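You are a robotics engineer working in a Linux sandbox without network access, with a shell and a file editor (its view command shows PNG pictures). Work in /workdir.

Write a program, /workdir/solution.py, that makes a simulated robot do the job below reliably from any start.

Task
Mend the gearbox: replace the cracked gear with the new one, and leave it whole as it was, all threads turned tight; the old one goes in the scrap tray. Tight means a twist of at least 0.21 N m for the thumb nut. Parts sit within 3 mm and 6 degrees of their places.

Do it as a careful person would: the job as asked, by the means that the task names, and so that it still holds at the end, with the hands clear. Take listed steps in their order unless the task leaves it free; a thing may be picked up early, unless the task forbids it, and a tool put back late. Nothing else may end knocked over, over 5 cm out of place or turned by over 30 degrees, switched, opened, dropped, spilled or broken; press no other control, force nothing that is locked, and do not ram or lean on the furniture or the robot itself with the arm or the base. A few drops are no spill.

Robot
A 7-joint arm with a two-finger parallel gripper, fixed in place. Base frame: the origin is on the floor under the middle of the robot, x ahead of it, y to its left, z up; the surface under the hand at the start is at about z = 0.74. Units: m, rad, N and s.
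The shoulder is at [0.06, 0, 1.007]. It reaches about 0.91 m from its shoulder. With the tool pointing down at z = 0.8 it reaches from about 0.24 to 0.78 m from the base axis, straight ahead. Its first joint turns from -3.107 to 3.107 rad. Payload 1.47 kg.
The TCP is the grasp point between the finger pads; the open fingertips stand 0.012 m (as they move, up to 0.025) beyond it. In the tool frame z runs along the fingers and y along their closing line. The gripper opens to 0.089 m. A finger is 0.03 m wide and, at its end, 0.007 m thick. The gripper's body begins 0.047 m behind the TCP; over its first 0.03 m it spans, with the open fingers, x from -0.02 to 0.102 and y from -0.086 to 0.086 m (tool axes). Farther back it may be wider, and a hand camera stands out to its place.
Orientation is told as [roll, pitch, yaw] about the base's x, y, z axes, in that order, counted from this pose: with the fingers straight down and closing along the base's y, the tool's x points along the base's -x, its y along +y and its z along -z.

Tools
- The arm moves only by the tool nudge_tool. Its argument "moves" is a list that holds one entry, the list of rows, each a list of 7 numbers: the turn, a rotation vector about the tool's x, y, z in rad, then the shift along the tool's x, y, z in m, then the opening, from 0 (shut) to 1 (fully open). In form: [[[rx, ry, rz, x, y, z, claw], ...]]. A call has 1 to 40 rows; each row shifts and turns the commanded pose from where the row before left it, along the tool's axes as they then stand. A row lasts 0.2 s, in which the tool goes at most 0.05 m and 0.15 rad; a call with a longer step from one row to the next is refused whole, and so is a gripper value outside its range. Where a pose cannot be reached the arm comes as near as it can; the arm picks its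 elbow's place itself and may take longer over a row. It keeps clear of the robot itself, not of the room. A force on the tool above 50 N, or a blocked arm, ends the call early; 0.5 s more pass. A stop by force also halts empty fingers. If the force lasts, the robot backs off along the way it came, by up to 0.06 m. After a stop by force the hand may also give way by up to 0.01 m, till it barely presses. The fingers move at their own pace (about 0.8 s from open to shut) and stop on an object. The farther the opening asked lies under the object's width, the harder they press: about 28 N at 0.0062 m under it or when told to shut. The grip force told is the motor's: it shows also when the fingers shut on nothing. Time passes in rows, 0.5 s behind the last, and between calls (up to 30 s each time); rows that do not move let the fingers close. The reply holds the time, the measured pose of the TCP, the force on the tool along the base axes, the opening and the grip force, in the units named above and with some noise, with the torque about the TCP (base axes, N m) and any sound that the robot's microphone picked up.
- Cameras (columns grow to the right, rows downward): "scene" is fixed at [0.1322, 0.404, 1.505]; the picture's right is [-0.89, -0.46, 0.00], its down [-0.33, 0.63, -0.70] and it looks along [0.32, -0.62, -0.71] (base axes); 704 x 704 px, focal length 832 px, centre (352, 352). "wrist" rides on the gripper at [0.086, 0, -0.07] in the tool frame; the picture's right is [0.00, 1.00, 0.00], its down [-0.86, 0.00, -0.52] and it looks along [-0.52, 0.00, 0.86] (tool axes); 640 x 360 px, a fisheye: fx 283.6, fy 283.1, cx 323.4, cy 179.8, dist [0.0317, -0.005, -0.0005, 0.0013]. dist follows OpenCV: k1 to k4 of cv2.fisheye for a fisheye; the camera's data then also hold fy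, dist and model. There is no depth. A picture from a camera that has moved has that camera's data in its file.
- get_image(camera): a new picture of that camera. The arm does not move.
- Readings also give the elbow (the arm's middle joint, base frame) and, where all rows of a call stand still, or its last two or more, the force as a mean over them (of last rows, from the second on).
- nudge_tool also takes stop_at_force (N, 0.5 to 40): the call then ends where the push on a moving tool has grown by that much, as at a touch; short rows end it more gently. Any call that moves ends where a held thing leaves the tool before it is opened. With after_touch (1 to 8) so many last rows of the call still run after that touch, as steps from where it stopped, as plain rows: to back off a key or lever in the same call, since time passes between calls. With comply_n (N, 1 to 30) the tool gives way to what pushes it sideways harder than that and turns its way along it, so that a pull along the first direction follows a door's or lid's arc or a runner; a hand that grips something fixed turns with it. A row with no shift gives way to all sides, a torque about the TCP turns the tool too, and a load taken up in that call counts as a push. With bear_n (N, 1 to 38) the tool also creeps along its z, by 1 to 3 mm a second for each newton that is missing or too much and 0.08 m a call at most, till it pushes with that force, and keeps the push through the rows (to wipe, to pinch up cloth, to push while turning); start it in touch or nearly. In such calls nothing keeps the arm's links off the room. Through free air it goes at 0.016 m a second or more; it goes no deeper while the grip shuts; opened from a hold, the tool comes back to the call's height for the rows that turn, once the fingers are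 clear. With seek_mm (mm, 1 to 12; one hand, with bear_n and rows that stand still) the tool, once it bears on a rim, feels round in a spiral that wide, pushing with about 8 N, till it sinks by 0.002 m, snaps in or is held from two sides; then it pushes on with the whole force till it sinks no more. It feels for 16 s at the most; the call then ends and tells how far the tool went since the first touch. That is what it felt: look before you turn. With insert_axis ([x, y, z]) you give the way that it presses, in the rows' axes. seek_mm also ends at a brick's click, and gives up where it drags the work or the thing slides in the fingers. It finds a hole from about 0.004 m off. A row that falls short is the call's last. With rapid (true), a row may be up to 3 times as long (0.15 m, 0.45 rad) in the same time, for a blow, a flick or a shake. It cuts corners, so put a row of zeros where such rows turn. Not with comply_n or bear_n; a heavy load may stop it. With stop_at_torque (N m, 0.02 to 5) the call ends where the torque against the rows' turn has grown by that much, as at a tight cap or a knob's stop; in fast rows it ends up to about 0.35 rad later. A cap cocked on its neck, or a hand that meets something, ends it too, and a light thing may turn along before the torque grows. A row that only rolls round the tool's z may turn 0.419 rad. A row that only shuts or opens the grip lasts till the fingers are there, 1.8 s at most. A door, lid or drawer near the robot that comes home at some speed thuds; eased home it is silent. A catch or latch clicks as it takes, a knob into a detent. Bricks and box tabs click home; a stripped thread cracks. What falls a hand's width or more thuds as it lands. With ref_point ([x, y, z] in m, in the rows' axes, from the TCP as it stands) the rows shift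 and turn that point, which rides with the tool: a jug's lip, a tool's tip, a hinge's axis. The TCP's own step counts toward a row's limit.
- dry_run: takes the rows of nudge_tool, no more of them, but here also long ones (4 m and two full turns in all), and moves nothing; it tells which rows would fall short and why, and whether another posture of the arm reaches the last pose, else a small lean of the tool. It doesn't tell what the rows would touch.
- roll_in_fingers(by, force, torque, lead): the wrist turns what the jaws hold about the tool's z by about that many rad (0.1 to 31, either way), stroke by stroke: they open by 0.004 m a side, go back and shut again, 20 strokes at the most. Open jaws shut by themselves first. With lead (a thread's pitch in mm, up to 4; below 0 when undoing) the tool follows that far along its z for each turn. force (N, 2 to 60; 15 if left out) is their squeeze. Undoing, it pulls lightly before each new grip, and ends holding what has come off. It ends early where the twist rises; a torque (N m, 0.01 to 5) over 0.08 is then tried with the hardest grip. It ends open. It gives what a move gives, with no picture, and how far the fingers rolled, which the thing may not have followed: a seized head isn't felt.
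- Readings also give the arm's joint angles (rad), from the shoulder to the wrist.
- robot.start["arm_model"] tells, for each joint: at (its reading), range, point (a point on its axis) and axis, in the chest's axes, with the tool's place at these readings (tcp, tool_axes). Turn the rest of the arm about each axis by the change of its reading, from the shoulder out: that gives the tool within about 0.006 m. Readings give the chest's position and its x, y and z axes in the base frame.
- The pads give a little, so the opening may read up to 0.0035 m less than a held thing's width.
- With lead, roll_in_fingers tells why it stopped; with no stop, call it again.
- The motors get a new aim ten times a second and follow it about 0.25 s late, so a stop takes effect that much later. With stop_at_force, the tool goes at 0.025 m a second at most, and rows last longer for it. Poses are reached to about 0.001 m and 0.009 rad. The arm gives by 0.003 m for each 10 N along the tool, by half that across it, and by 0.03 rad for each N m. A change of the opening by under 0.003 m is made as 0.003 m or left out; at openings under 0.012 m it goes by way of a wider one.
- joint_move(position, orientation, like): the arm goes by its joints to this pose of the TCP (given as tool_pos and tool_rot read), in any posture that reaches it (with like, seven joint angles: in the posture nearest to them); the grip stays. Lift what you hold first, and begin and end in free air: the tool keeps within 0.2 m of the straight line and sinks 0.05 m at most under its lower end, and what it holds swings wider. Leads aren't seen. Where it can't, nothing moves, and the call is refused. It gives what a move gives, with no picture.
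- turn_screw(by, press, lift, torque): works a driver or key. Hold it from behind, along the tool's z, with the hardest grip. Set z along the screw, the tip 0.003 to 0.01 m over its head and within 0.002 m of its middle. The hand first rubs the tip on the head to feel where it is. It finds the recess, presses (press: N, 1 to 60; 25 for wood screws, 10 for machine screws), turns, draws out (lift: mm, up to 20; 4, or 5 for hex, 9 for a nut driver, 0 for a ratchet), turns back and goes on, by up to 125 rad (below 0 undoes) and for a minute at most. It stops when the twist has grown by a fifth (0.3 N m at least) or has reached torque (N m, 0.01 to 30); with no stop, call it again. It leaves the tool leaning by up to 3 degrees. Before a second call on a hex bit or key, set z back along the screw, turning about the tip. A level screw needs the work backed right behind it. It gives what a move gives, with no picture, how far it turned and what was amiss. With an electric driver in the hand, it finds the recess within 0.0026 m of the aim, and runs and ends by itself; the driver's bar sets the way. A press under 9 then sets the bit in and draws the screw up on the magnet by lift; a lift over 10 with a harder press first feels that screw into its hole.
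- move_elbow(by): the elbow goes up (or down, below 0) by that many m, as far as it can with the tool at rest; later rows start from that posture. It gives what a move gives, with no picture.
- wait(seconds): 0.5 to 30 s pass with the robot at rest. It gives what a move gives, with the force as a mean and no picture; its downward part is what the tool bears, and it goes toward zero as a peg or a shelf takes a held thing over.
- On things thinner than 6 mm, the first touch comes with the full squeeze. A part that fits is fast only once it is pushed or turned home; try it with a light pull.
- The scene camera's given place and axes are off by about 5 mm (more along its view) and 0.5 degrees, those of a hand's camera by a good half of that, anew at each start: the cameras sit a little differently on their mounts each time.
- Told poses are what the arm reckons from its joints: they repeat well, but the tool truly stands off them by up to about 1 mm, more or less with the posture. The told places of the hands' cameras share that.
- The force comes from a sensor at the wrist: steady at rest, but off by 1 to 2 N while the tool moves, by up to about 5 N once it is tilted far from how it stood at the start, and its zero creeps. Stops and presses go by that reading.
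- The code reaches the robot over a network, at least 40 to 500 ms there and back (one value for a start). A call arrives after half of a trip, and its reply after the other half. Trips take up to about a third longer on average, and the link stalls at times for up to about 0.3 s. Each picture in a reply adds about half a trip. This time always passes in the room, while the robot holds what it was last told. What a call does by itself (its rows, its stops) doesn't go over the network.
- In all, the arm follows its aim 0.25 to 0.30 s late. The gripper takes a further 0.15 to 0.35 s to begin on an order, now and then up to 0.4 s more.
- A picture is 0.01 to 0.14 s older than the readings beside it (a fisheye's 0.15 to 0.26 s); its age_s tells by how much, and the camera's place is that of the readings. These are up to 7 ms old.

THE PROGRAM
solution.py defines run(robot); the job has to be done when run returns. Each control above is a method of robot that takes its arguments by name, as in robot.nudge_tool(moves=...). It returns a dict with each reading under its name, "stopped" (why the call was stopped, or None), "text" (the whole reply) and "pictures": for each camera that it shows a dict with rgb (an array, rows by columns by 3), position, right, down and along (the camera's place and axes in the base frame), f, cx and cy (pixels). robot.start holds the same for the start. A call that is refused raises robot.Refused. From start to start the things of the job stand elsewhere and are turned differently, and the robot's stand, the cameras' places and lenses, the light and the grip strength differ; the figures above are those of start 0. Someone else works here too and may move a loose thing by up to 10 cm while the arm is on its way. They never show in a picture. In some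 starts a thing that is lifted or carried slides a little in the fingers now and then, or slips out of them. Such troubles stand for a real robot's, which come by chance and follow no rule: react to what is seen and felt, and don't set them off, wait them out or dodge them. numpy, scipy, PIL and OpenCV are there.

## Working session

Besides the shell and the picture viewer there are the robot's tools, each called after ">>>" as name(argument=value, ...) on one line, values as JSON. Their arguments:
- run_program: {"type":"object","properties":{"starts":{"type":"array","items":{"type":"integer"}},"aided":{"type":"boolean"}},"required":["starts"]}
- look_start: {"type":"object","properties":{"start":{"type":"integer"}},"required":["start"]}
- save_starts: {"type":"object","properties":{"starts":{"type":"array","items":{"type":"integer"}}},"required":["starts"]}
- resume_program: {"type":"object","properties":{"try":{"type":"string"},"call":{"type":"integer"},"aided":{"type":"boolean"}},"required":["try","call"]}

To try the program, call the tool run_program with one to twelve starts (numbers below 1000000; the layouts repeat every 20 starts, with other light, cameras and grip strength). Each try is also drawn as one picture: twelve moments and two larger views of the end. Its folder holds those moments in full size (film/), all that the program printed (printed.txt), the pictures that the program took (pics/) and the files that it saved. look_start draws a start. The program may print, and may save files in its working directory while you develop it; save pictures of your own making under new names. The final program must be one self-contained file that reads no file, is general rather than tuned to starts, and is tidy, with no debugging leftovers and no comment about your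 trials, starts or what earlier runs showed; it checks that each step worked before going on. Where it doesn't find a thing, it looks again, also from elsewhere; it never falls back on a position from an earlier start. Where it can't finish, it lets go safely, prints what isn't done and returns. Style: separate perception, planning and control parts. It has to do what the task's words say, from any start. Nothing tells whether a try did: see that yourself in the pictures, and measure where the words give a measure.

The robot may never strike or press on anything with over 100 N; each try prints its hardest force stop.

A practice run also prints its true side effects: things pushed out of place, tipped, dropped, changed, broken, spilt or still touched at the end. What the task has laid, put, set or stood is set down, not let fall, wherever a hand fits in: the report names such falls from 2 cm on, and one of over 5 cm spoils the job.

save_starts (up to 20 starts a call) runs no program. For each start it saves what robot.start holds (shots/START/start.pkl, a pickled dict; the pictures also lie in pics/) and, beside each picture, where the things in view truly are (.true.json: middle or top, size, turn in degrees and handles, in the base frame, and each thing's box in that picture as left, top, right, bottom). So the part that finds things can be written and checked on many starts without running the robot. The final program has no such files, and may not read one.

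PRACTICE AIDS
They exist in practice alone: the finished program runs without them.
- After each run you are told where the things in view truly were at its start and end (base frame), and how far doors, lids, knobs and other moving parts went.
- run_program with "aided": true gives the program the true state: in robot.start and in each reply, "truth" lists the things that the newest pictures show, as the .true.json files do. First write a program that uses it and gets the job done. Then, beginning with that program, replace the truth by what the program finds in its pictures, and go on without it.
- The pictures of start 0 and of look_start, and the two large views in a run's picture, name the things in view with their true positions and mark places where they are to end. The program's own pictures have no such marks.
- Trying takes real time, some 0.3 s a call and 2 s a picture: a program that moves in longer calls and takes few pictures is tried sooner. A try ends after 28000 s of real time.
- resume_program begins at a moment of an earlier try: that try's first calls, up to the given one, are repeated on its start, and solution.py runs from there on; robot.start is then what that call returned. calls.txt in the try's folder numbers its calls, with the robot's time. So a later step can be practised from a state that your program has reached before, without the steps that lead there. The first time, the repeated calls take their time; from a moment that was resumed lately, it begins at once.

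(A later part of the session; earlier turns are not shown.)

>>> run_program(starts=[1,2,4,5,8,10,15,16], aided=true)

```text
start 1: the program ran to its end; ended at 46 s after 25 calls; force stops 0; side effects: none; picture: runs/010_start1/film.png
truly, at the start (base frame, m): new gear middle [0.536, 0.359, 0.762], turned -106.0 degrees; blue gear middle [0.451, 0.296, 0.784], turned -45.0 degrees; green gear middle [0.481, 0.266, 0.789], turned -45.0 degrees; acrylic cover middle [0.451, 0.296, 0.806], turned -45.0 degrees; thumb nut middle [0.386, 0.361, 0.818], turned -45.0 degrees; thumb nut middle [0.516, 0.231, 0.818], turned -45.0 degrees; cracked gear middle [0.422, 0.325, 0.779], turned -45.0 degrees; scrap tray top [0.343, 0.436, 0.744], turned -147.0 degrees; scrap tray middle [0.343, 0.436, 0.755], turned -147.0 degrees
truly, at the end (base frame, m): new gear middle [0.536, 0.359, 0.762], turned -106.0 degrees; blue gear middle [0.451, 0.296, 0.784], turned -45.0 degrees; green gear middle [0.481, 0.266, 0.789], turned -45.0 degrees; acrylic cover middle [0.451, 0.296, 0.806], turned -45.0 degrees; thumb nut middle [0.386, 0.361, 0.818], turned -45.0 degrees; thumb nut middle [0.516, 0.231, 0.818], turned -45.0 degrees; cracked gear middle [0.422, 0.325, 0.779], turned -45.0 degrees; scrap tray top [0.343, 0.436, 0.744], turned -147.0 degrees; gearbox leaflet middle [0.746, 0.398, 0.873], turned -48.0 degrees; scrap tray middle [0.343, 0.436, 0.755], turned -147.0 degrees
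1 spin 3.43 t 2.5 p [0.2014, 0.3455, 1.0423] r [-0.003, -0.002, 2.85] F [0.0, 0.0, 0.1] T [0.0, -0.01, 0.01] w 0.0887 0.1 q7 1.286  
2 fly t 5.8 p [0.3809, 0.2247, 1.0598] r [0.0, -0.003, 1.356] F [0.02, -0.19, -0.17] T [0.0, -0.04, 0.0] w 0.0887 0.0 q7 2.272  
3 fly t 11.1 p [0.4308, 0.2745, 1.0588] r [-0.002, -0.004, -2.36] F [-0.2, 0.2, -0.04] T [-0.01, -0.03, 0.01] w 0.0887 0.1 q7 -0.159  
4 fly t 13.6 p [0.4519, 0.296, 0.9288] r [-0.002, -0.004, -2.36] F [0.1, 0.17, -0.39] T [-0.01, -0.03, 0.0] w 0.0887 0.1 q7 -0.105  
5 fly t 17.5 p [0.3861, 0.3608, 0.8743] r [-0.002, -0.002, -0.784] F [-0.24, 0.07, -0.15] T [-0.01, -0.03, 0.0] w 0.0528 0.0 q7 -1.435  
6 fly t 23.5 p [0.3862, 0.3607, 0.8745] r [0.0, -0.002, 2.355] F [-0.36, 0.0, -0.09] T [0.01, -0.06, 0.0] w 0.0528 0.1 q7 1.655  
7 fly t 26.6 p [0.4509, 0.2957, 0.9192] r [-0.002, -0.002, 1.356] F [-0.2, -0.16, -0.06] T [0.02, -0.05, 0.01] w 0.0887 0.0 q7 2.44  
8 fly t 28.6 p [0.5159, 0.23, 0.8739] r [-0.002, -0.002, 1.356] F [0.1, -0.29, -0.28] T [0.0, -0.06, 0.0] w 0.0528 0.0 q7 2.251  
9 fly t 34.7 p [0.5163, 0.23, 0.874] r [0.0, -0.004, -1.829] F [-0.14, 0.09, -0.18] T [-0.03, 0.01, 0.0] w 0.0528 0.0 q7 -0.764  
10 go [0.5166 0.2304 0.8375] t 36.5 p [0.5161, 0.2301, 0.8362] r [0.0, -0.004, -1.829] F [0.08, 0.12, -0.53] T [-0.02, -0.03, 0.0] w 0.0528 0.0 q7 -0.742  
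11 grip t 38.6 p [0.5166, 0.2301, 0.8364] r [0.0, -0.002, -1.831] F [0.69, -0.14, -0.24] T [0.03, 0.0, -0.03] w 0.0296 27.7 q7 -0.742  
12 grip t 40.2 p [0.5156, 0.23, 0.8364] r [0.0, -0.003, -1.829] F [0.58, -0.14, -0.26] T [0.02, -0.05, 0.01] w 0.0536 0.1 q7 -0.74  
13 go [0.5166 0.2304 0.8975] t 41.8 p [0.5156, 0.2305, 0.8971] r [0.002, -0.002, -1.829] F [-0.48, -0.13, 0.18] T [0.02, -0.04, 0.01] w 0.0536 0.1 q7 -0.775  
14 fly t 45.9 p [0.536, 0.3586, 0.8885] r [0.001, -0.002, 2.354] F [-0.17, 0.1, -0.22] T [-0.02, -0.02, 0.01] w 0.0355 0.1 q7 1.463

start 2: the program ran to its end; ended at 39 s after 24 calls; force stops 0; side effects: none; picture: runs/010_start2/film.png
truly, at the start (base frame, m): new gear middle [0.604, -0.066, 0.762], turned -50.0 degrees; blue gear middle [0.478, -0.16, 0.784], turned -90.0 degrees; green gear middle [0.478, -0.202, 0.789], turned -90.0 degrees; acrylic cover middle [0.478, -0.16, 0.806], turned -90.0 degrees; thumb nut middle [0.478, -0.068, 0.818], turned -90.0 degrees; thumb nut middle [0.478, -0.252, 0.818], turned -90.0 degrees; cracked gear middle [0.478, -0.118, 0.779], turned -90.0 degrees; scrap tray top [0.528, 0.1, 0.744], turned -90.0 degrees
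truly, at the end (base frame, m): new gear middle [0.604, -0.066, 0.762], turned -50.0 degrees; blue gear middle [0.478, -0.16, 0.784], turned -90.0 degrees; green gear middle [0.478, -0.202, 0.789], turned -90.0 degrees; acrylic cover middle [0.478, -0.16, 0.806], turned -90.0 degrees; thumb nut middle [0.478, -0.068, 0.818], turned -90.0 degrees; thumb nut middle [0.478, -0.252, 0.818], turned -90.0 degrees; cracked gear middle [0.478, -0.118, 0.779], turned -90.0 degrees; scrap tray top [0.528, 0.1, 0.744], turned -90.0 degrees; gearbox leaflet middle [0.799, -0.063, 0.873], turned -97.0 degrees; scrap tray middle [0.528, 0.1, 0.755], turned -90.0 degrees
1 fly t 2.2 p [0.3779, -0.1592, 1.0598] r [-0.005, 0.0, 0.573] F [0.28, 0.37, 0.07] T [0.01, -0.02, 0.0] w 0.0888 0.0 q7 2.0  
2 fly t 7.2 p [0.4483, -0.1603, 1.0605] r [0.0, -0.002, 3.142] F [-0.3, 0.19, -0.04] T [-0.02, -0.02, 0.01] w 0.0888 0.1 q7 -0.389  
3 fly t 9.3 p [0.4783, -0.1594, 0.9302] r [0.0, -0.004, 3.142] F [0.07, -0.2, -0.39] T [0.01, -0.03, 0.0] w 0.0888 0.0 q7 -0.363  
4 fly t 12.8 p [0.4786, -0.0679, 0.8752] r [-0.002, 0.0, -1.571] F [-0.08, -0.09, -0.03] T [0.01, -0.02, 0.01] w 0.0527 0.0 q7 -1.735  
5 fly t 18.6 p [0.4784, -0.0674, 0.8753] r [0.002, 0.002, 1.567] F [-0.17, -0.13, -0.05] T [0.0, -0.02, 0.01] w 0.0527 0.1 q7 1.415  
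6 fly t 21.4 p [0.478, -0.1599, 0.9201] r [-0.002, -0.002, 0.566] F [-0.03, -0.12, -0.07] T [-0.01, -0.01, 0.01] w 0.0888 0.1 q7 2.211  
7 fly t 23.1 p [0.4777, -0.2518, 0.8752] r [-0.002, -0.002, 0.567] F [0.09, -0.46, -0.34] T [-0.01, -0.04, 0.0] w 0.0527 0.1 q7 2.032  
8 fly t 28.9 p [0.4776, -0.2518, 0.875] r [0.002, 0.003, -2.613] F [-0.27, -0.07, 0.18] T [0.01, -0.03, 0.01] w 0.0527 0.0 q7 -1.04  
9 go [ 0.478  -0.252   0.8375] t 30.3 p [0.4782, -0.2511, 0.8374] r [0.002, 0.003, -2.613] F [-0.12, -0.25, -0.34] T [0.01, -0.03, 0.0] w 0.0527 0.0 q7 -1.025  
10 grip t 32.3 p [0.4782, -0.2512, 0.8375] r [0.002, 0.003, -2.613] F [-0.19, -0.26, 0.2] T [0.01, -0.04, 0.02] w 0.0296 27.9 q7 -1.025  
11 grip t 33.9 p [0.4782, -0.2513, 0.8376] r [0.002, 0.003, -2.615] F [-0.17, -0.33, 0.1] T [0.05, -0.01, 0.01] w 0.0536 0.0 q7 -1.025  
12 go [ 0.478  -0.252   0.8975] t 35.3 p [0.4779, -0.2512, 0.898] r [0.002, 0.003, -2.615] F [-0.56, -0.01, 0.32] T [0.03, -0.03, 0.01] w 0.0536 0.1 q7 -1.047  
13 fly t 39.3 p [0.6041, -0.0661, 0.8899] r [-0.004, -0.002, 1.569] F [-0.25, 0.07, 0.01] T [0.04, -0.02, 0.01] w 0.0357 0.1 q7 1.497

start 4: the program ran to its end; ended at 44 s after 25 calls; force stops 0; side effects: none; picture: runs/010_start4/film.png
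truly, at the start (base frame, m): new gear middle [0.314, 0.303, 0.762], turned -79.0 degrees; blue gear middle [0.451, 0.366, 0.784], turned -45.0 degrees; green gear middle [0.481, 0.337, 0.789], turned -45.0 degrees; acrylic cover middle [0.451, 0.366, 0.806], turned -45.0 degrees; thumb nut middle [0.386, 0.431, 0.818], turned -45.0 degrees; thumb nut middle [0.516, 0.301, 0.818], turned -45.0 degrees; cracked gear middle [0.422, 0.396, 0.779], turned -45.0 degrees; scrap tray top [0.303, 0.586, 0.744], turned -45.0 degrees
truly, at the end (base frame, m): new gear middle [0.314, 0.303, 0.762], turned -79.0 degrees; blue gear middle [0.451, 0.366, 0.784], turned -45.0 degrees; green gear middle [0.481, 0.337, 0.789], turned -45.0 degrees; acrylic cover middle [0.451, 0.366, 0.806], turned -45.0 degrees; thumb nut middle [0.386, 0.431, 0.818], turned -45.0 degrees; thumb nut middle [0.516, 0.301, 0.818], turned -45.0 degrees; cracked gear middle [0.422, 0.396, 0.779], turned -45.0 degrees; scrap tray top [0.303, 0.586, 0.744], turned -45.0 degrees; scrap tray middle [0.303, 0.586, 0.755], turned -45.0 degrees; gearbox leaflet middle [0.719, 0.464, 0.873], turned -52.0 degrees
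1 spin 3.43 t 2.4 p [0.3627, 0.2502, 1.1012] r [-0.002, 0.0, 2.854] F [0.0, 0.0, -0.5] T [-0.01, 0.01, 0.01] w 0.0888 0.1 q7 0.888  
2 fly t 5.7 p [0.3809, 0.2952, 1.0605] r [0.001, 0.002, 1.354] F [0.3, -0.26, -0.35] T [0.04, 0.03, 0.01] w 0.0888 0.1 q7 2.452  
3 fly t 10.8 p [0.4298, 0.3455, 1.0603] r [0.0, -0.002, -2.356] F [0.15, -0.22, -0.19] T [0.05, 0.02, 0.01] w 0.0888 0.1 q7 0.009  
4 fly t 13.1 p [0.4514, 0.3668, 0.9298] r [0.0, -0.002, -2.356] F [0.37, -0.15, -0.39] T [0.0, 0.05, 0.01] w 0.0888 0.1 q7 0.082  
5 fly t 16.9 p [0.3866, 0.4314, 0.8748] r [0.002, -0.002, -0.785] F [0.39, -0.23, -0.45] T [0.03, 0.09, 0.0] w 0.0528 0.0 q7 -1.183  
6 fly t 22.8 p [0.3863, 0.4316, 0.8752] r [-0.002, 0.0, 2.356] F [0.18, -0.52, -0.26] T [0.04, 0.02, 0.0] w 0.0528 0.0 q7 1.782  
7 fly t 25.7 p [0.4517, 0.3662, 0.9196] r [-0.002, -0.002, 1.355] F [0.16, -0.3, -0.62] T [0.03, 0.06, 0.01] w 0.0888 0.1 q7 2.555  
8 fly t 27.5 p [0.516, 0.301, 0.8747] r [-0.002, -0.002, 1.355] F [0.61, -0.63, -0.42] T [0.07, 0.07, 0.01] w 0.0528 0.1 q7 2.375  
9 fly t 33.4 p [0.5162, 0.3014, 0.8745] r [0.002, 0.0, -1.827] F [0.44, -0.46, -0.45] T [0.05, 0.08, 0.01] w 0.0528 0.1 q7 -0.574  
10 go [0.5166 0.3014 0.8375] t 34.9 p [0.5163, 0.3007, 0.8373] r [0.002, -0.002, -1.829] F [0.59, -0.25, -0.42] T [0.05, 0.07, 0.0] w 0.0528 0.1 q7 -0.548  
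11 grip t 36.3 p [0.5165, 0.3007, 0.8375] r [0.002, 0.0, -1.829] F [0.49, -0.51, 0.08] T [-0.06, -0.01, -0.08] w 0.0296 28.1 q7 -0.548  
12 grip t 37.8 p [0.5164, 0.3007, 0.8375] r [0.002, -0.002, -1.829] F [0.48, -0.54, 0.06] T [0.05, 0.08, 0.0] w 0.0536 0.0 q7 -0.548  
13 go [0.5166 0.3014 0.8975] t 39.3 p [0.5164, 0.3016, 0.8977] r [0.003, 0.0, -1.829] F [0.21, -0.67, -0.03] T [0.09, 0.07, -0.01] w 0.0536 0.0 q7 -0.588  
14 fly t 43.6 p [0.3139, 0.3033, 0.8889] r [-0.001, -0.003, 2.354] F [0.14, -0.34, -0.16] T [0.05, 0.06, 0.01] w 0.0356 0.0 q7 1.573

start 5: the program ran to its end; ended at 45 s after 25 calls; force stops 0; side effects: none; picture: runs/010_start5/film.png
truly, at the start (base frame, m): new gear middle [0.517, 0.076, 0.762], turned -108.0 degrees; blue gear middle [0.522, 0.225, 0.784], turned -45.0 degrees; green gear middle [0.551, 0.195, 0.789], turned -45.0 degrees; acrylic cover middle [0.522, 0.225, 0.806], turned -45.0 degrees; thumb nut middle [0.457, 0.29, 0.818], turned -45.0 degrees; thumb nut middle [0.587, 0.16, 0.818], turned -45.0 degrees; cracked gear middle [0.492, 0.254, 0.779], turned -45.0 degrees; scrap tray top [0.412, 0.359, 0.744], turned 32.0 degrees; scrap tray middle [0.412, 0.359, 0.755], turned 32.0 degrees
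truly, at the end (base frame, m): new gear middle [0.517, 0.076, 0.762], turned -108.0 degrees; blue gear middle [0.522, 0.225, 0.784], turned -45.0 degrees; green gear middle [0.551, 0.195, 0.789], turned -45.0 degrees; acrylic cover middle [0.522, 0.225, 0.806], turned -45.0 degrees; thumb nut middle [0.587, 0.16, 0.818], turned -45.0 degrees; cracked gear middle [0.492, 0.254, 0.779], turned -45.0 degrees; scrap tray middle [0.412, 0.359, 0.755], turned 32.0 degrees; gearbox leaflet middle [0.769, 0.375, 0.873], turned -27.0 degrees
1 spin 3.43 t 2.5 p [0.3519, 0.4017, 1.0997] r [0.002, -0.002, 2.849] F [0.3, 0.1, -0.1] T [-0.02, 0.04, 0.01] w 0.0888 0.1 q7 1.234  
2 fly t 5.8 p [0.4504, 0.154, 1.0598] r [0.002, -0.002, 1.356] F [0.13, -0.14, -0.17] T [-0.02, 0.01, -0.01] w 0.0888 0.0 q7 2.213  
3 fly t 10.9 p [0.5, 0.2045, 1.0599] r [0.002, -0.004, -2.358] F [0.21, -0.05, -0.24] T [0.0, 0.05, -0.01] w 0.0888 0.2 q7 -0.353  
4 fly t 13.3 p [0.5217, 0.2247, 0.9295] r [0.002, -0.004, -2.36] F [0.61, 0.21, -0.64] T [-0.03, 0.05, -0.01] w 0.0888 0.0 q7 -0.393  
5 fly t 17.1 p [0.4567, 0.2905, 0.8743] r [-0.003, -0.002, -0.783] F [0.26, -0.18, -0.27] T [0.04, 0.06, 0.0] w 0.0528 0.0 q7 -1.751  
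6 fly t 23.1 p [0.4563, 0.2904, 0.8743] r [-0.002, 0.0, 2.356] F [-0.07, -0.16, -0.01] T [0.04, -0.02, -0.01] w 0.0528 0.0 q7 1.335  
7 fly t 26.0 p [0.521, 0.2254, 0.9192] r [0.002, 0.0, 1.354] F [0.0, 0.08, -0.16] T [-0.06, 0.0, -0.01] w 0.0888 0.0 q7 2.121  
8 fly t 28.0 p [0.5862, 0.1594, 0.8737] r [0.002, 0.0, 1.354] F [0.34, 0.08, -0.43] T [-0.03, -0.02, 0.0] w 0.0528 0.1 q7 1.871  
9 fly t 33.9 p [0.5861, 0.1598, 0.8742] r [0.0, 0.0, -1.829] F [0.08, 0.03, -0.1] T [0.0, 0.01, -0.01] w 0.0528 0.1 q7 -1.058  
10 go [0.5866 0.1594 0.8375] t 35.5 p [0.5863, 0.1592, 0.8369] r [0.0, 0.0, -1.831] F [0.28, 0.18, -0.71] T [-0.02, 0.04, 0.0] w 0.0528 0.1 q7 -1.082  
11 grip t 37.5 p [0.5863, 0.1591, 0.8372] r [0.0, 0.0, -1.831] F [0.46, 0.08, -0.26] T [0.09, 0.12, 0.04] w 0.0296 27.8 q7 -1.082  
12 grip t 39.3 p [0.5863, 0.1591, 0.8372] r [0.0, 0.0, -1.831] F [0.43, 0.11, -0.35] T [-0.02, 0.06, -0.01] w 0.0536 0.0 q7 -1.082  
13 go [0.5866 0.1594 0.8975] t 40.8 p [0.5862, 0.1593, 0.8967] r [0.0, 0.0, -1.831] F [-0.26, 0.09, -0.01] T [-0.04, -0.02, 0.0] w 0.0536 0.1 q7 -1.065  
14 fly t 44.9 p [0.5161, 0.0764, 0.8893] r [-0.003, 0.003, 2.353] F [0.17, 0.32, -0.3] T [-0.05, 0.06, 0.0] w 0.0356 0.1 q7 0.927

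start 8: the program ran to its end; ended at 53 s after 25 calls; force stops 0; side effects: none; picture: runs/010_start8/film.png
truly, at the start (base frame, m): new gear middle [0.69, 0.236, 0.762], turned 59.0 degrees; blue gear middle [0.416, 0.331, 0.784], turned -45.0 degrees; green gear middle [0.445, 0.301, 0.789], turned -45.0 degrees; acrylic cover middle [0.416, 0.331, 0.806], turned -45.0 degrees; thumb nut middle [0.351, 0.396, 0.818], turned -45.0 degrees; thumb nut middle [0.481, 0.266, 0.818], turned -45.0 degrees; cracked gear middle [0.386, 0.361, 0.779], turned -45.0 degrees; scrap tray top [0.267, 0.55, 0.744], turned -45.0 degrees; scrap tray middle [0.267, 0.55, 0.755], turned -45.0 degrees
truly, at the end (base frame, m): new gear middle [0.69, 0.236, 0.762], turned 59.0 degrees; blue gear middle [0.416, 0.331, 0.784], turned -45.0 degrees; green gear middle [0.445, 0.301, 0.789], turned -45.0 degrees; acrylic cover middle [0.416, 0.331, 0.806], turned -45.0 degrees; thumb nut middle [0.351, 0.396, 0.818], turned -45.0 degrees; thumb nut middle [0.481, 0.266, 0.818], turned -45.0 degrees; cracked gear middle [0.386, 0.361, 0.779], turned -45.0 degrees; scrap tray top [0.267, 0.55, 0.744], turned -45.0 degrees; gearbox leaflet middle [0.586, 0.611, 0.873], turned -52.0 degrees
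1 spin 3.44 t 2.6 p [0.097, 0.441, 1.0863] r [0.0, 0.0, 2.845] F [0.1, 0.0, -0.5] T [0.0, 0.01, -0.01] w 0.0888 0.1 q7 1.754  
2 fly t 6.1 p [0.3447, 0.2615, 1.0601] r [0.003, -0.002, 1.351] F [0.45, -0.05, -0.17] T [0.0, -0.01, -0.01] w 0.0888 0.1 q7 2.552  
3 fly t 11.9 p [0.3946, 0.311, 1.0598] r [-0.002, -0.004, -2.363] F [-0.14, -0.11, 0.01] T [0.02, -0.03, -0.01] w 0.0888 0.0 q7 -0.014  
4 fly t 15.2 p [0.4154, 0.3322, 0.9302] r [-0.002, -0.004, -2.363] F [0.22, 0.04, -0.68] T [0.03, -0.02, 0.0] w 0.0888 0.1 q7 -0.047  
5 fly t 19.6 p [0.3509, 0.3969, 0.8749] r [-0.002, 0.0, -0.798] F [0.18, 0.0, -0.06] T [0.01, 0.03, 0.0] w 0.0528 0.0 q7 -1.429  
6 fly t 26.2 p [0.3511, 0.3974, 0.8744] r [-0.004, -0.002, 2.347] F [0.04, 0.01, -0.02] T [0.01, -0.01, -0.01] w 0.0528 0.1 q7 1.656  
7 fly t 29.8 p [0.4153, 0.3322, 0.92] r [-0.002, 0.002, 1.349] F [0.04, -0.06, -0.15] T [0.01, -0.02, -0.01] w 0.0888 0.1 q7 2.491  
8 fly t 32.5 p [0.4793, 0.2661, 0.8744] r [-0.002, 0.001, 1.351] F [0.32, -0.13, -0.06] T [0.02, 0.02, 0.0] w 0.0528 0.1 q7 2.217  
9 fly t 39.1 p [0.4798, 0.2658, 0.8749] r [0.003, 0.002, -1.838] F [-0.17, -0.04, -0.02] T [0.03, -0.02, 0.0] w 0.0528 0.0 q7 -0.796  
10 go [0.48   0.2654 0.8375] t 41.2 p [0.4794, 0.2658, 0.8371] r [0.003, 0.0, -1.838] F [0.08, -0.01, -0.47] T [0.02, -0.01, 0.0] w 0.0528 0.2 q7 -0.813  
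11 grip t 43.5 p [0.4803, 0.2654, 0.8375] r [0.004, 0.002, -1.84] F [1.59, -0.31, -0.11] T [0.0, -0.04, 0.04] w 0.0297 28.3 q7 -0.815  
12 grip t 45.7 p [0.4797, 0.2658, 0.8369] r [-0.002, 0.0, -1.838] F [0.75, -0.11, -0.27] T [0.0, -0.03, 0.01] w 0.0537 0.0 q7 -0.819  
13 go [0.48   0.2654 0.8975] t 47.4 p [0.4798, 0.266, 0.8973] r [-0.002, 0.0, -1.838] F [-0.09, -0.25, 0.22] T [0.02, 0.02, 0.0] w 0.0537 0.0 q7 -0.784  
14 fly t 51.8 p [0.6894, 0.237, 0.8893] r [0.002, 0.003, 2.346] F [-0.1, 0.13, 0.26] T [-0.01, -0.02, 0.0] w 0.0357 0.0 q7 0.963

start 10: the program ran to its end; ended at 51 s after 25 calls; force stops 0; side effects: none; picture: runs/010_start10/film.png
truly, at the start (base frame, m): new gear middle [0.515, -0.297, 0.762], turned -71.0 degrees; blue gear middle [0.478, -0.01, 0.784], turned -90.0 degrees; green gear middle [0.478, -0.052, 0.789], turned -90.0 degrees; acrylic cover middle [0.478, -0.01, 0.806], turned -90.0 degrees; thumb nut middle [0.478, 0.082, 0.818], turned -90.0 degrees; thumb nut middle [0.478, -0.102, 0.818], turned -90.0 degrees; cracked gear middle [0.478, 0.032, 0.779], turned -90.0 degrees; scrap tray top [0.511, 0.174, 0.744], turned 147.0 degrees; scrap tray middle [0.511, 0.174, 0.755], turned 147.0 degrees; gearbox leaflet middle [0.728, 0.028, 0.873], turned -85.0 degrees
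truly, at the end (base frame, m): new gear middle [0.515, -0.297, 0.762], turned -71.0 degrees; blue gear middle [0.478, -0.01, 0.784], turned -90.0 degrees; green gear middle [0.478, -0.052, 0.789], turned -90.0 degrees; acrylic cover middle [0.478, -0.01, 0.806], turned -90.0 degrees; thumb nut middle [0.478, 0.082, 0.818], turned -90.0 degrees; thumb nut middle [0.478, -0.102, 0.818], turned -90.0 degrees; cracked gear middle [0.478, 0.032, 0.779], turned -90.0 degrees; scrap tray top [0.511, 0.174, 0.744], turned 147.0 degrees; gearbox leaflet middle [0.728, 0.028, 0.873], turned -85.0 degrees
1 spin 4.21 t 3.0 p [0.3963, -0.0023, 1.0601] r [0.002, 0.0, 2.065] F [-0.3, 0.1, 0.0] T [-0.01, -0.04, 0.0] w 0.0887 0.0 q7 1.178  
2 fly t 6.5 p [0.3772, -0.0098, 1.0601] r [-0.004, 0.0, 0.571] F [0.0, -0.08, 0.02] T [0.02, 0.02, 0.02] w 0.0887 0.0 q7 2.532  
3 fly t 12.1 p [0.4483, -0.0097, 1.0601] r [-0.004, 0.002, 3.142] F [-0.12, -0.03, 0.08] T [0.03, -0.03, 0.01] w 0.0887 0.0 q7 0.094  
4 fly t 15.4 p [0.4782, -0.01, 0.9299] r [-0.004, 0.002, 3.14] F [0.44, 0.05, -0.37] T [-0.02, 0.0, 0.01] w 0.0887 0.2 q7 0.033  
5 fly t 19.7 p [0.4782, 0.0825, 0.8747] r [-0.004, 0.0, -1.571] F [-0.13, 0.09, -0.07] T [0.03, -0.03, 0.01] w 0.0527 0.1 q7 -1.372  
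6 fly t 26.2 p [0.4783, 0.0824, 0.8747] r [-0.002, 0.002, 1.571] F [0.0, 0.21, -0.1] T [-0.06, -0.02, 0.0] w 0.0527 0.0 q7 1.772  
7 fly t 29.7 p [0.4778, -0.0095, 0.9198] r [0.0, -0.004, 0.572] F [0.01, 0.04, 0.08] T [-0.04, 0.0, 0.01] w 0.0887 0.0 q7 2.585  
8 fly t 32.1 p [0.4776, -0.1016, 0.8752] r [0.0, -0.004, 0.572] F [0.09, -0.08, -0.35] T [-0.06, -0.03, 0.01] w 0.0527 0.0 q7 2.328  
9 fly t 38.6 p [0.4774, -0.1019, 0.875] r [-0.005, 0.0, -2.616] F [-0.21, 0.21, -0.04] T [-0.04, -0.04, 0.0] w 0.0527 0.0 q7 -0.768  
10 go [ 0.478  -0.102   0.8375] t 40.7 p [0.4775, -0.1018, 0.8373] r [-0.005, 0.0, -2.616] F [0.23, 0.25, -0.44] T [-0.05, -0.03, 0.0] w 0.0527 0.1 q7 -0.806  
11 grip t 42.4 p [0.4777, -0.1021, 0.8374] r [-0.005, 0.0, -2.616] F [0.18, -0.14, -0.1] T [0.01, -0.04, -0.02] w 0.0296 27.5 q7 -0.806  
12 grip t 44.5 p [0.4775, -0.1016, 0.8371] r [-0.005, 0.0, -2.616] F [0.03, -0.11, -0.09] T [-0.05, -0.1, 0.0] w 0.0537 0.1 q7 -0.806  
13 go [ 0.478  -0.102   0.8975] t 46.2 p [0.4778, -0.1018, 0.897] r [-0.005, 0.0, -2.616] F [-0.53, 0.26, 0.27] T [-0.07, 0.01, 0.0] w 0.0537 0.2 q7 -0.75  
14 fly t 50.7 p [0.5142, -0.2969, 0.8888] r [0.0, -0.003, 1.567] F [-0.12, 0.02, -0.19] T [0.06, 0.03, 0.01] w 0.0357 0.0 q7 0.771

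start 15: the program ran to its end; ended at 45 s after 25 calls; force stops 0; side effects: none; picture: runs/010_start15/film.png
truly, at the start (base frame, m): new gear middle [0.454, -0.233, 0.762], turned -74.0 degrees; blue gear middle [0.478, -0.01, 0.784], turned -90.0 degrees; green gear middle [0.478, -0.052, 0.789], turned -90.0 degrees; acrylic cover middle [0.478, -0.01, 0.806], turned -90.0 degrees; thumb nut middle [0.478, 0.082, 0.818], turned -90.0 degrees; thumb nut middle [0.478, -0.102, 0.818], turned -90.0 degrees; cracked gear middle [0.478, 0.032, 0.779], turned -90.0 degrees; scrap tray top [0.528, 0.25, 0.744], turned -90.0 degrees; scrap tray middle [0.528, 0.25, 0.755], turned -90.0 degrees; gearbox leaflet middle [0.787, -0.122, 0.873], turned -89.0 degrees
truly, at the end (base frame, m): new gear middle [0.454, -0.233, 0.762], turned -74.0 degrees; blue gear middle [0.478, -0.01, 0.784], turned -90.0 degrees; green gear middle [0.478, -0.052, 0.789], turned -90.0 degrees; acrylic cover middle [0.478, -0.01, 0.806], turned -90.0 degrees; thumb nut middle [0.478, 0.082, 0.818], turned -90.0 degrees; thumb nut middle [0.478, -0.102, 0.818], turned -90.0 degrees; cracked gear middle [0.478, 0.032, 0.779], turned -90.0 degrees; scrap tray top [0.528, 0.25, 0.744], turned -90.0 degrees; gearbox leaflet middle [0.787, -0.122, 0.873], turned -89.0 degrees
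1 spin 4.21 t 2.8 p [0.5225, 0.0652, 1.0318] r [0.002, 0.002, 2.068] F [0.0, 0.5, -0.2] T [-0.07, -0.01, 0.0] w 0.0889 0.1 q7 1.271  
2 fly t 6.1 p [0.3778, -0.0098, 1.06] r [-0.006, 0.002, 0.573] F [0.03, -0.01, 0.05] T [-0.03, 0.03, 0.0] w 0.0889 0.0 q7 2.871  
3 fly t 11.3 p [0.4483, -0.0095, 1.06] r [0.0, 0.0, -3.139] F [0.28, -0.06, -0.34] T [0.01, 0.04, 0.0] w 0.0889 0.1 q7 0.59  
4 fly t 13.7 p [0.4785, -0.0094, 0.9297] r [0.0, 0.0, -3.139] F [0.44, 0.08, -0.68] T [-0.05, 0.03, 0.01] w 0.0889 0.0 q7 0.63  
5 fly t 17.4 p [0.478, 0.0821, 0.8747] r [-0.002, 0.0, -1.571] F [0.19, 0.48, -0.41] T [-0.07, 0.03, 0.0] w 0.0528 0.1 q7 -0.595  
6 fly t 23.4 p [0.4791, 0.0822, 0.8748] r [0.003, 0.0, 1.569] F [0.12, 0.25, -0.23] T [-0.02, 0.01, 0.0] w 0.0528 0.1 q7 2.18  
7 fly t 26.4 p [0.4778, -0.0101, 0.9193] r [-0.003, -0.002, 0.574] F [0.07, 0.26, -0.09] T [-0.06, 0.03, 0.01] w 0.0889 0.0 q7 2.861  
8 fly t 28.3 p [0.4777, -0.1025, 0.8744] r [0.002, 0.0, 0.567] F [0.31, -0.2, -0.54] T [-0.05, 0.02, 0.0] w 0.0528 0.2 q7 2.653  
9 fly t 34.3 p [0.4781, -0.102, 0.8745] r [-0.003, 0.002, -2.613] F [-0.02, 0.26, -0.19] T [-0.06, 0.01, 0.01] w 0.0528 0.0 q7 -0.014  
10 go [ 0.478  -0.102   0.8375] t 35.8 p [0.4781, -0.1015, 0.8373] r [0.002, -0.002, -2.617] F [0.12, 0.34, -0.46] T [-0.09, 0.01, 0.0] w 0.0528 0.2 q7 0.014  
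11 grip t 37.3 p [0.4783, -0.1021, 0.8374] r [0.002, -0.002, -2.617] F [0.5, -0.39, 0.21] T [-0.11, 0.01, -0.01] w 0.0296 27.6 q7 0.014  
12 grip t 39.1 p [0.4776, -0.1014, 0.8373] r [0.002, -0.002, -2.617] F [0.64, -0.55, -0.14] T [-0.02, -0.04, 0.01] w 0.0536 0.1 q7 0.016  
13 go [ 0.478  -0.102   0.8975] t 40.6 p [0.4776, -0.1015, 0.8971] r [0.002, -0.002, -2.617] F [-0.23, 0.29, 0.39] T [0.02, 0.01, 0.01] w 0.0536 0.0 q7 -0.023  
14 fly t 44.9 p [0.4536, -0.2323, 0.8896] r [0.003, 0.0, 1.565] F [0.17, 0.18, -0.37] T [-0.02, 0.01, 0.01] w 0.0356 0.2 q7 1.592

start 16: the program ran to its end; ended at 47 s after 25 calls; force stops 0; side effects: none; picture: runs/010_start16/film.png
truly, at the start (base frame, m): new gear middle [0.513, 0.318, 0.762], turned 118.0 degrees; blue gear middle [0.38, 0.366, 0.784], turned -45.0 degrees; green gear middle [0.41, 0.337, 0.789], turned -45.0 degrees; acrylic cover middle [0.38, 0.366, 0.806], turned -45.0 degrees; thumb nut middle [0.315, 0.431, 0.818], turned -45.0 degrees; thumb nut middle [0.445, 0.301, 0.818], turned -45.0 degrees; cracked gear middle [0.351, 0.396, 0.779], turned -45.0 degrees; scrap tray top [0.222, 0.447, 0.744], turned -133.0 degrees; scrap tray middle [0.222, 0.447, 0.755], turned -133.0 degrees
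truly, at the end (base frame, m): new gear middle [0.513, 0.318, 0.762], turned 118.0 degrees; blue gear middle [0.38, 0.366, 0.784], turned -45.0 degrees; green gear middle [0.41, 0.337, 0.789], turned -45.0 degrees; acrylic cover middle [0.38, 0.366, 0.806], turned -45.0 degrees; thumb nut middle [0.315, 0.431, 0.818], turned -45.0 degrees; thumb nut middle [0.445, 0.301, 0.818], turned -45.0 degrees; cracked gear middle [0.351, 0.396, 0.779], turned -45.0 degrees; scrap tray top [0.222, 0.447, 0.744], turned -133.0 degrees; gearbox leaflet middle [0.643, 0.549, 0.873], turned -54.0 degrees; scrap tray middle [0.222, 0.447, 0.755], turned -133.0 degrees
1 spin 3.43 t 2.5 p [0.3479, 0.2569, 1.1161] r [0.0, -0.001, 2.853] F [0.1, 0.1, 0.0] T [-0.02, 0.01, 0.0] w 0.0888 0.1 q7 0.908  
2 fly t 5.9 p [0.3096, 0.2956, 1.0601] r [0.005, 0.002, 1.359] F [0.11, 0.27, 0.07] T [-0.02, 0.01, 0.0] w 0.0888 0.0 q7 2.419  
3 fly t 11.2 p [0.3593, 0.3458, 1.0605] r [0.0, -0.002, -2.356] F [0.14, -0.02, -0.01] T [0.01, 0.0, 0.0] w 0.0888 0.1 q7 0.038  
4 fly t 14.0 p [0.3799, 0.3667, 0.9304] r [0.0, -0.002, -2.356] F [0.46, 0.3, -0.42] T [-0.01, 0.01, -0.01] w 0.0888 0.0 q7 0.113  
5 fly t 17.9 p [0.315, 0.4314, 0.8745] r [-0.002, -0.004, -0.789] F [0.06, 0.2, -0.14] T [-0.01, -0.01, 0.0] w 0.0529 0.1 q7 -1.154  
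6 fly t 24.1 p [0.3151, 0.4315, 0.8745] r [-0.002, -0.004, 2.356] F [0.1, 0.11, 0.1] T [-0.03, 0.01, -0.01] w 0.0529 0.0 q7 1.881  
7 fly t 27.2 p [0.3799, 0.3661, 0.9197] r [0.002, -0.004, 1.36] F [0.16, -0.13, -0.16] T [-0.02, 0.0, 0.0] w 0.0888 0.1 q7 2.646  
8 fly t 29.3 p [0.445, 0.3011, 0.8746] r [0.001, -0.003, 1.353] F [0.54, -0.02, -0.14] T [-0.03, 0.01, 0.0] w 0.0529 0.0 q7 2.463  
9 fly t 35.4 p [0.4453, 0.301, 0.8748] r [0.002, -0.003, -1.829] F [0.15, -0.01, -0.11] T [-0.01, 0.03, -0.01] w 0.0529 0.2 q7 -0.583  
10 go [0.4456 0.3014 0.8375] t 37.1 p [0.4451, 0.3012, 0.837] r [0.002, -0.003, -1.829] F [0.52, 0.31, -0.53] T [-0.02, 0.01, 0.01] w 0.0529 0.0 q7 -0.553  
11 grip t 38.9 p [0.445, 0.3013, 0.8371] r [0.002, -0.003, -1.829] F [0.08, 0.2, 0.12] T [0.0, 0.09, 0.09] w 0.0297 28.1 q7 -0.553  
12 grip t 40.6 p [0.445, 0.3012, 0.8372] r [0.002, -0.003, -1.829] F [0.11, 0.21, 0.0] T [-0.03, 0.05, 0.01] w 0.0535 0.1 q7 -0.553  
13 go [0.4456 0.3014 0.8975] t 42.2 p [0.4447, 0.3012, 0.8975] r [0.002, -0.003, -1.829] F [0.03, -0.07, 0.43] T [0.01, 0.05, 0.0] w 0.0535 0.1 q7 -0.595  
14 fly t 46.5 p [0.5126, 0.3183, 0.8888] r [0.004, -0.003, 2.358] F [0.09, 0.27, -0.02] T [-0.05, 0.01, 0.0] w 0.0356 0.0 q7 1.424
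```

```bash
cd /workdir; ls runs; grep -h ' grip t' runs/01*/printed.txt | grep -v 'w 0.05' | cut -c1-200; grep -h reach runs/01*/printed.txt | cut -c1-300
```

```text
002_start0
003_start0
004_start0
005_start0
006_start0
007_start0
008_start0
009_start0
010_start1
010_start10
010_start15
010_start16
010_start2
010_start4
010_start5
010_start8
11 grip t 38.6 p [0.5166, 0.2301, 0.8364] r [0.0, -0.002, -1.831] F [0.69, -0.14, -0.24] T [0.03, 0.0, -0.03] w 0.0296 27.7 q7 -0.742  
11 grip t 42.4 p [0.4777, -0.1021, 0.8374] r [-0.005, 0.0, -2.616] F [0.18, -0.14, -0.1] T [0.01, -0.04, -0.02] w 0.0296 27.5 q7 -0.806  
11 grip t 37.3 p [0.4783, -0.1021, 0.8374] r [0.002, -0.002, -2.617] F [0.5, -0.39, 0.21] T [-0.11, 0.01, -0.01] w 0.0296 27.6 q7 0.014  
11 grip t 38.9 p [0.445, 0.3013, 0.8371] r [0.002, -0.003, -1.829] F [0.08, 0.2, 0.12] T [0.0, 0.09, 0.09] w 0.0297 28.1 q7 -0.553  
10 grip t 32.3 p [0.4782, -0.2512, 0.8375] r [0.002, 0.003, -2.613] F [-0.19, -0.26, 0.2] T [0.01, -0.04, 0.02] w 0.0296 27.9 q7 -1.025  
11 grip t 36.3 p [0.5165, 0.3007, 0.8375] r [0.002, 0.0, -1.829] F [0.49, -0.51, 0.08] T [-0.06, -0.01, -0.08] w 0.0296 28.1 q7 -0.548  
11 grip t 37.5 p [0.5863, 0.1591, 0.8372] r [0.0, 0.0, -1.831] F [0.46, 0.08, -0.26] T [0.09, 0.12, 0.04] w 0.0296 27.8 q7 -1.082  
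11 grip t 43.5 p [0.4803, 0.2654, 0.8375] r [0.004, 0.002, -1.84] F [1.59, -0.31, -0.11] T [0.0, -0.04, 0.04] w 0.0297 28.3 q7 -0.815  
```

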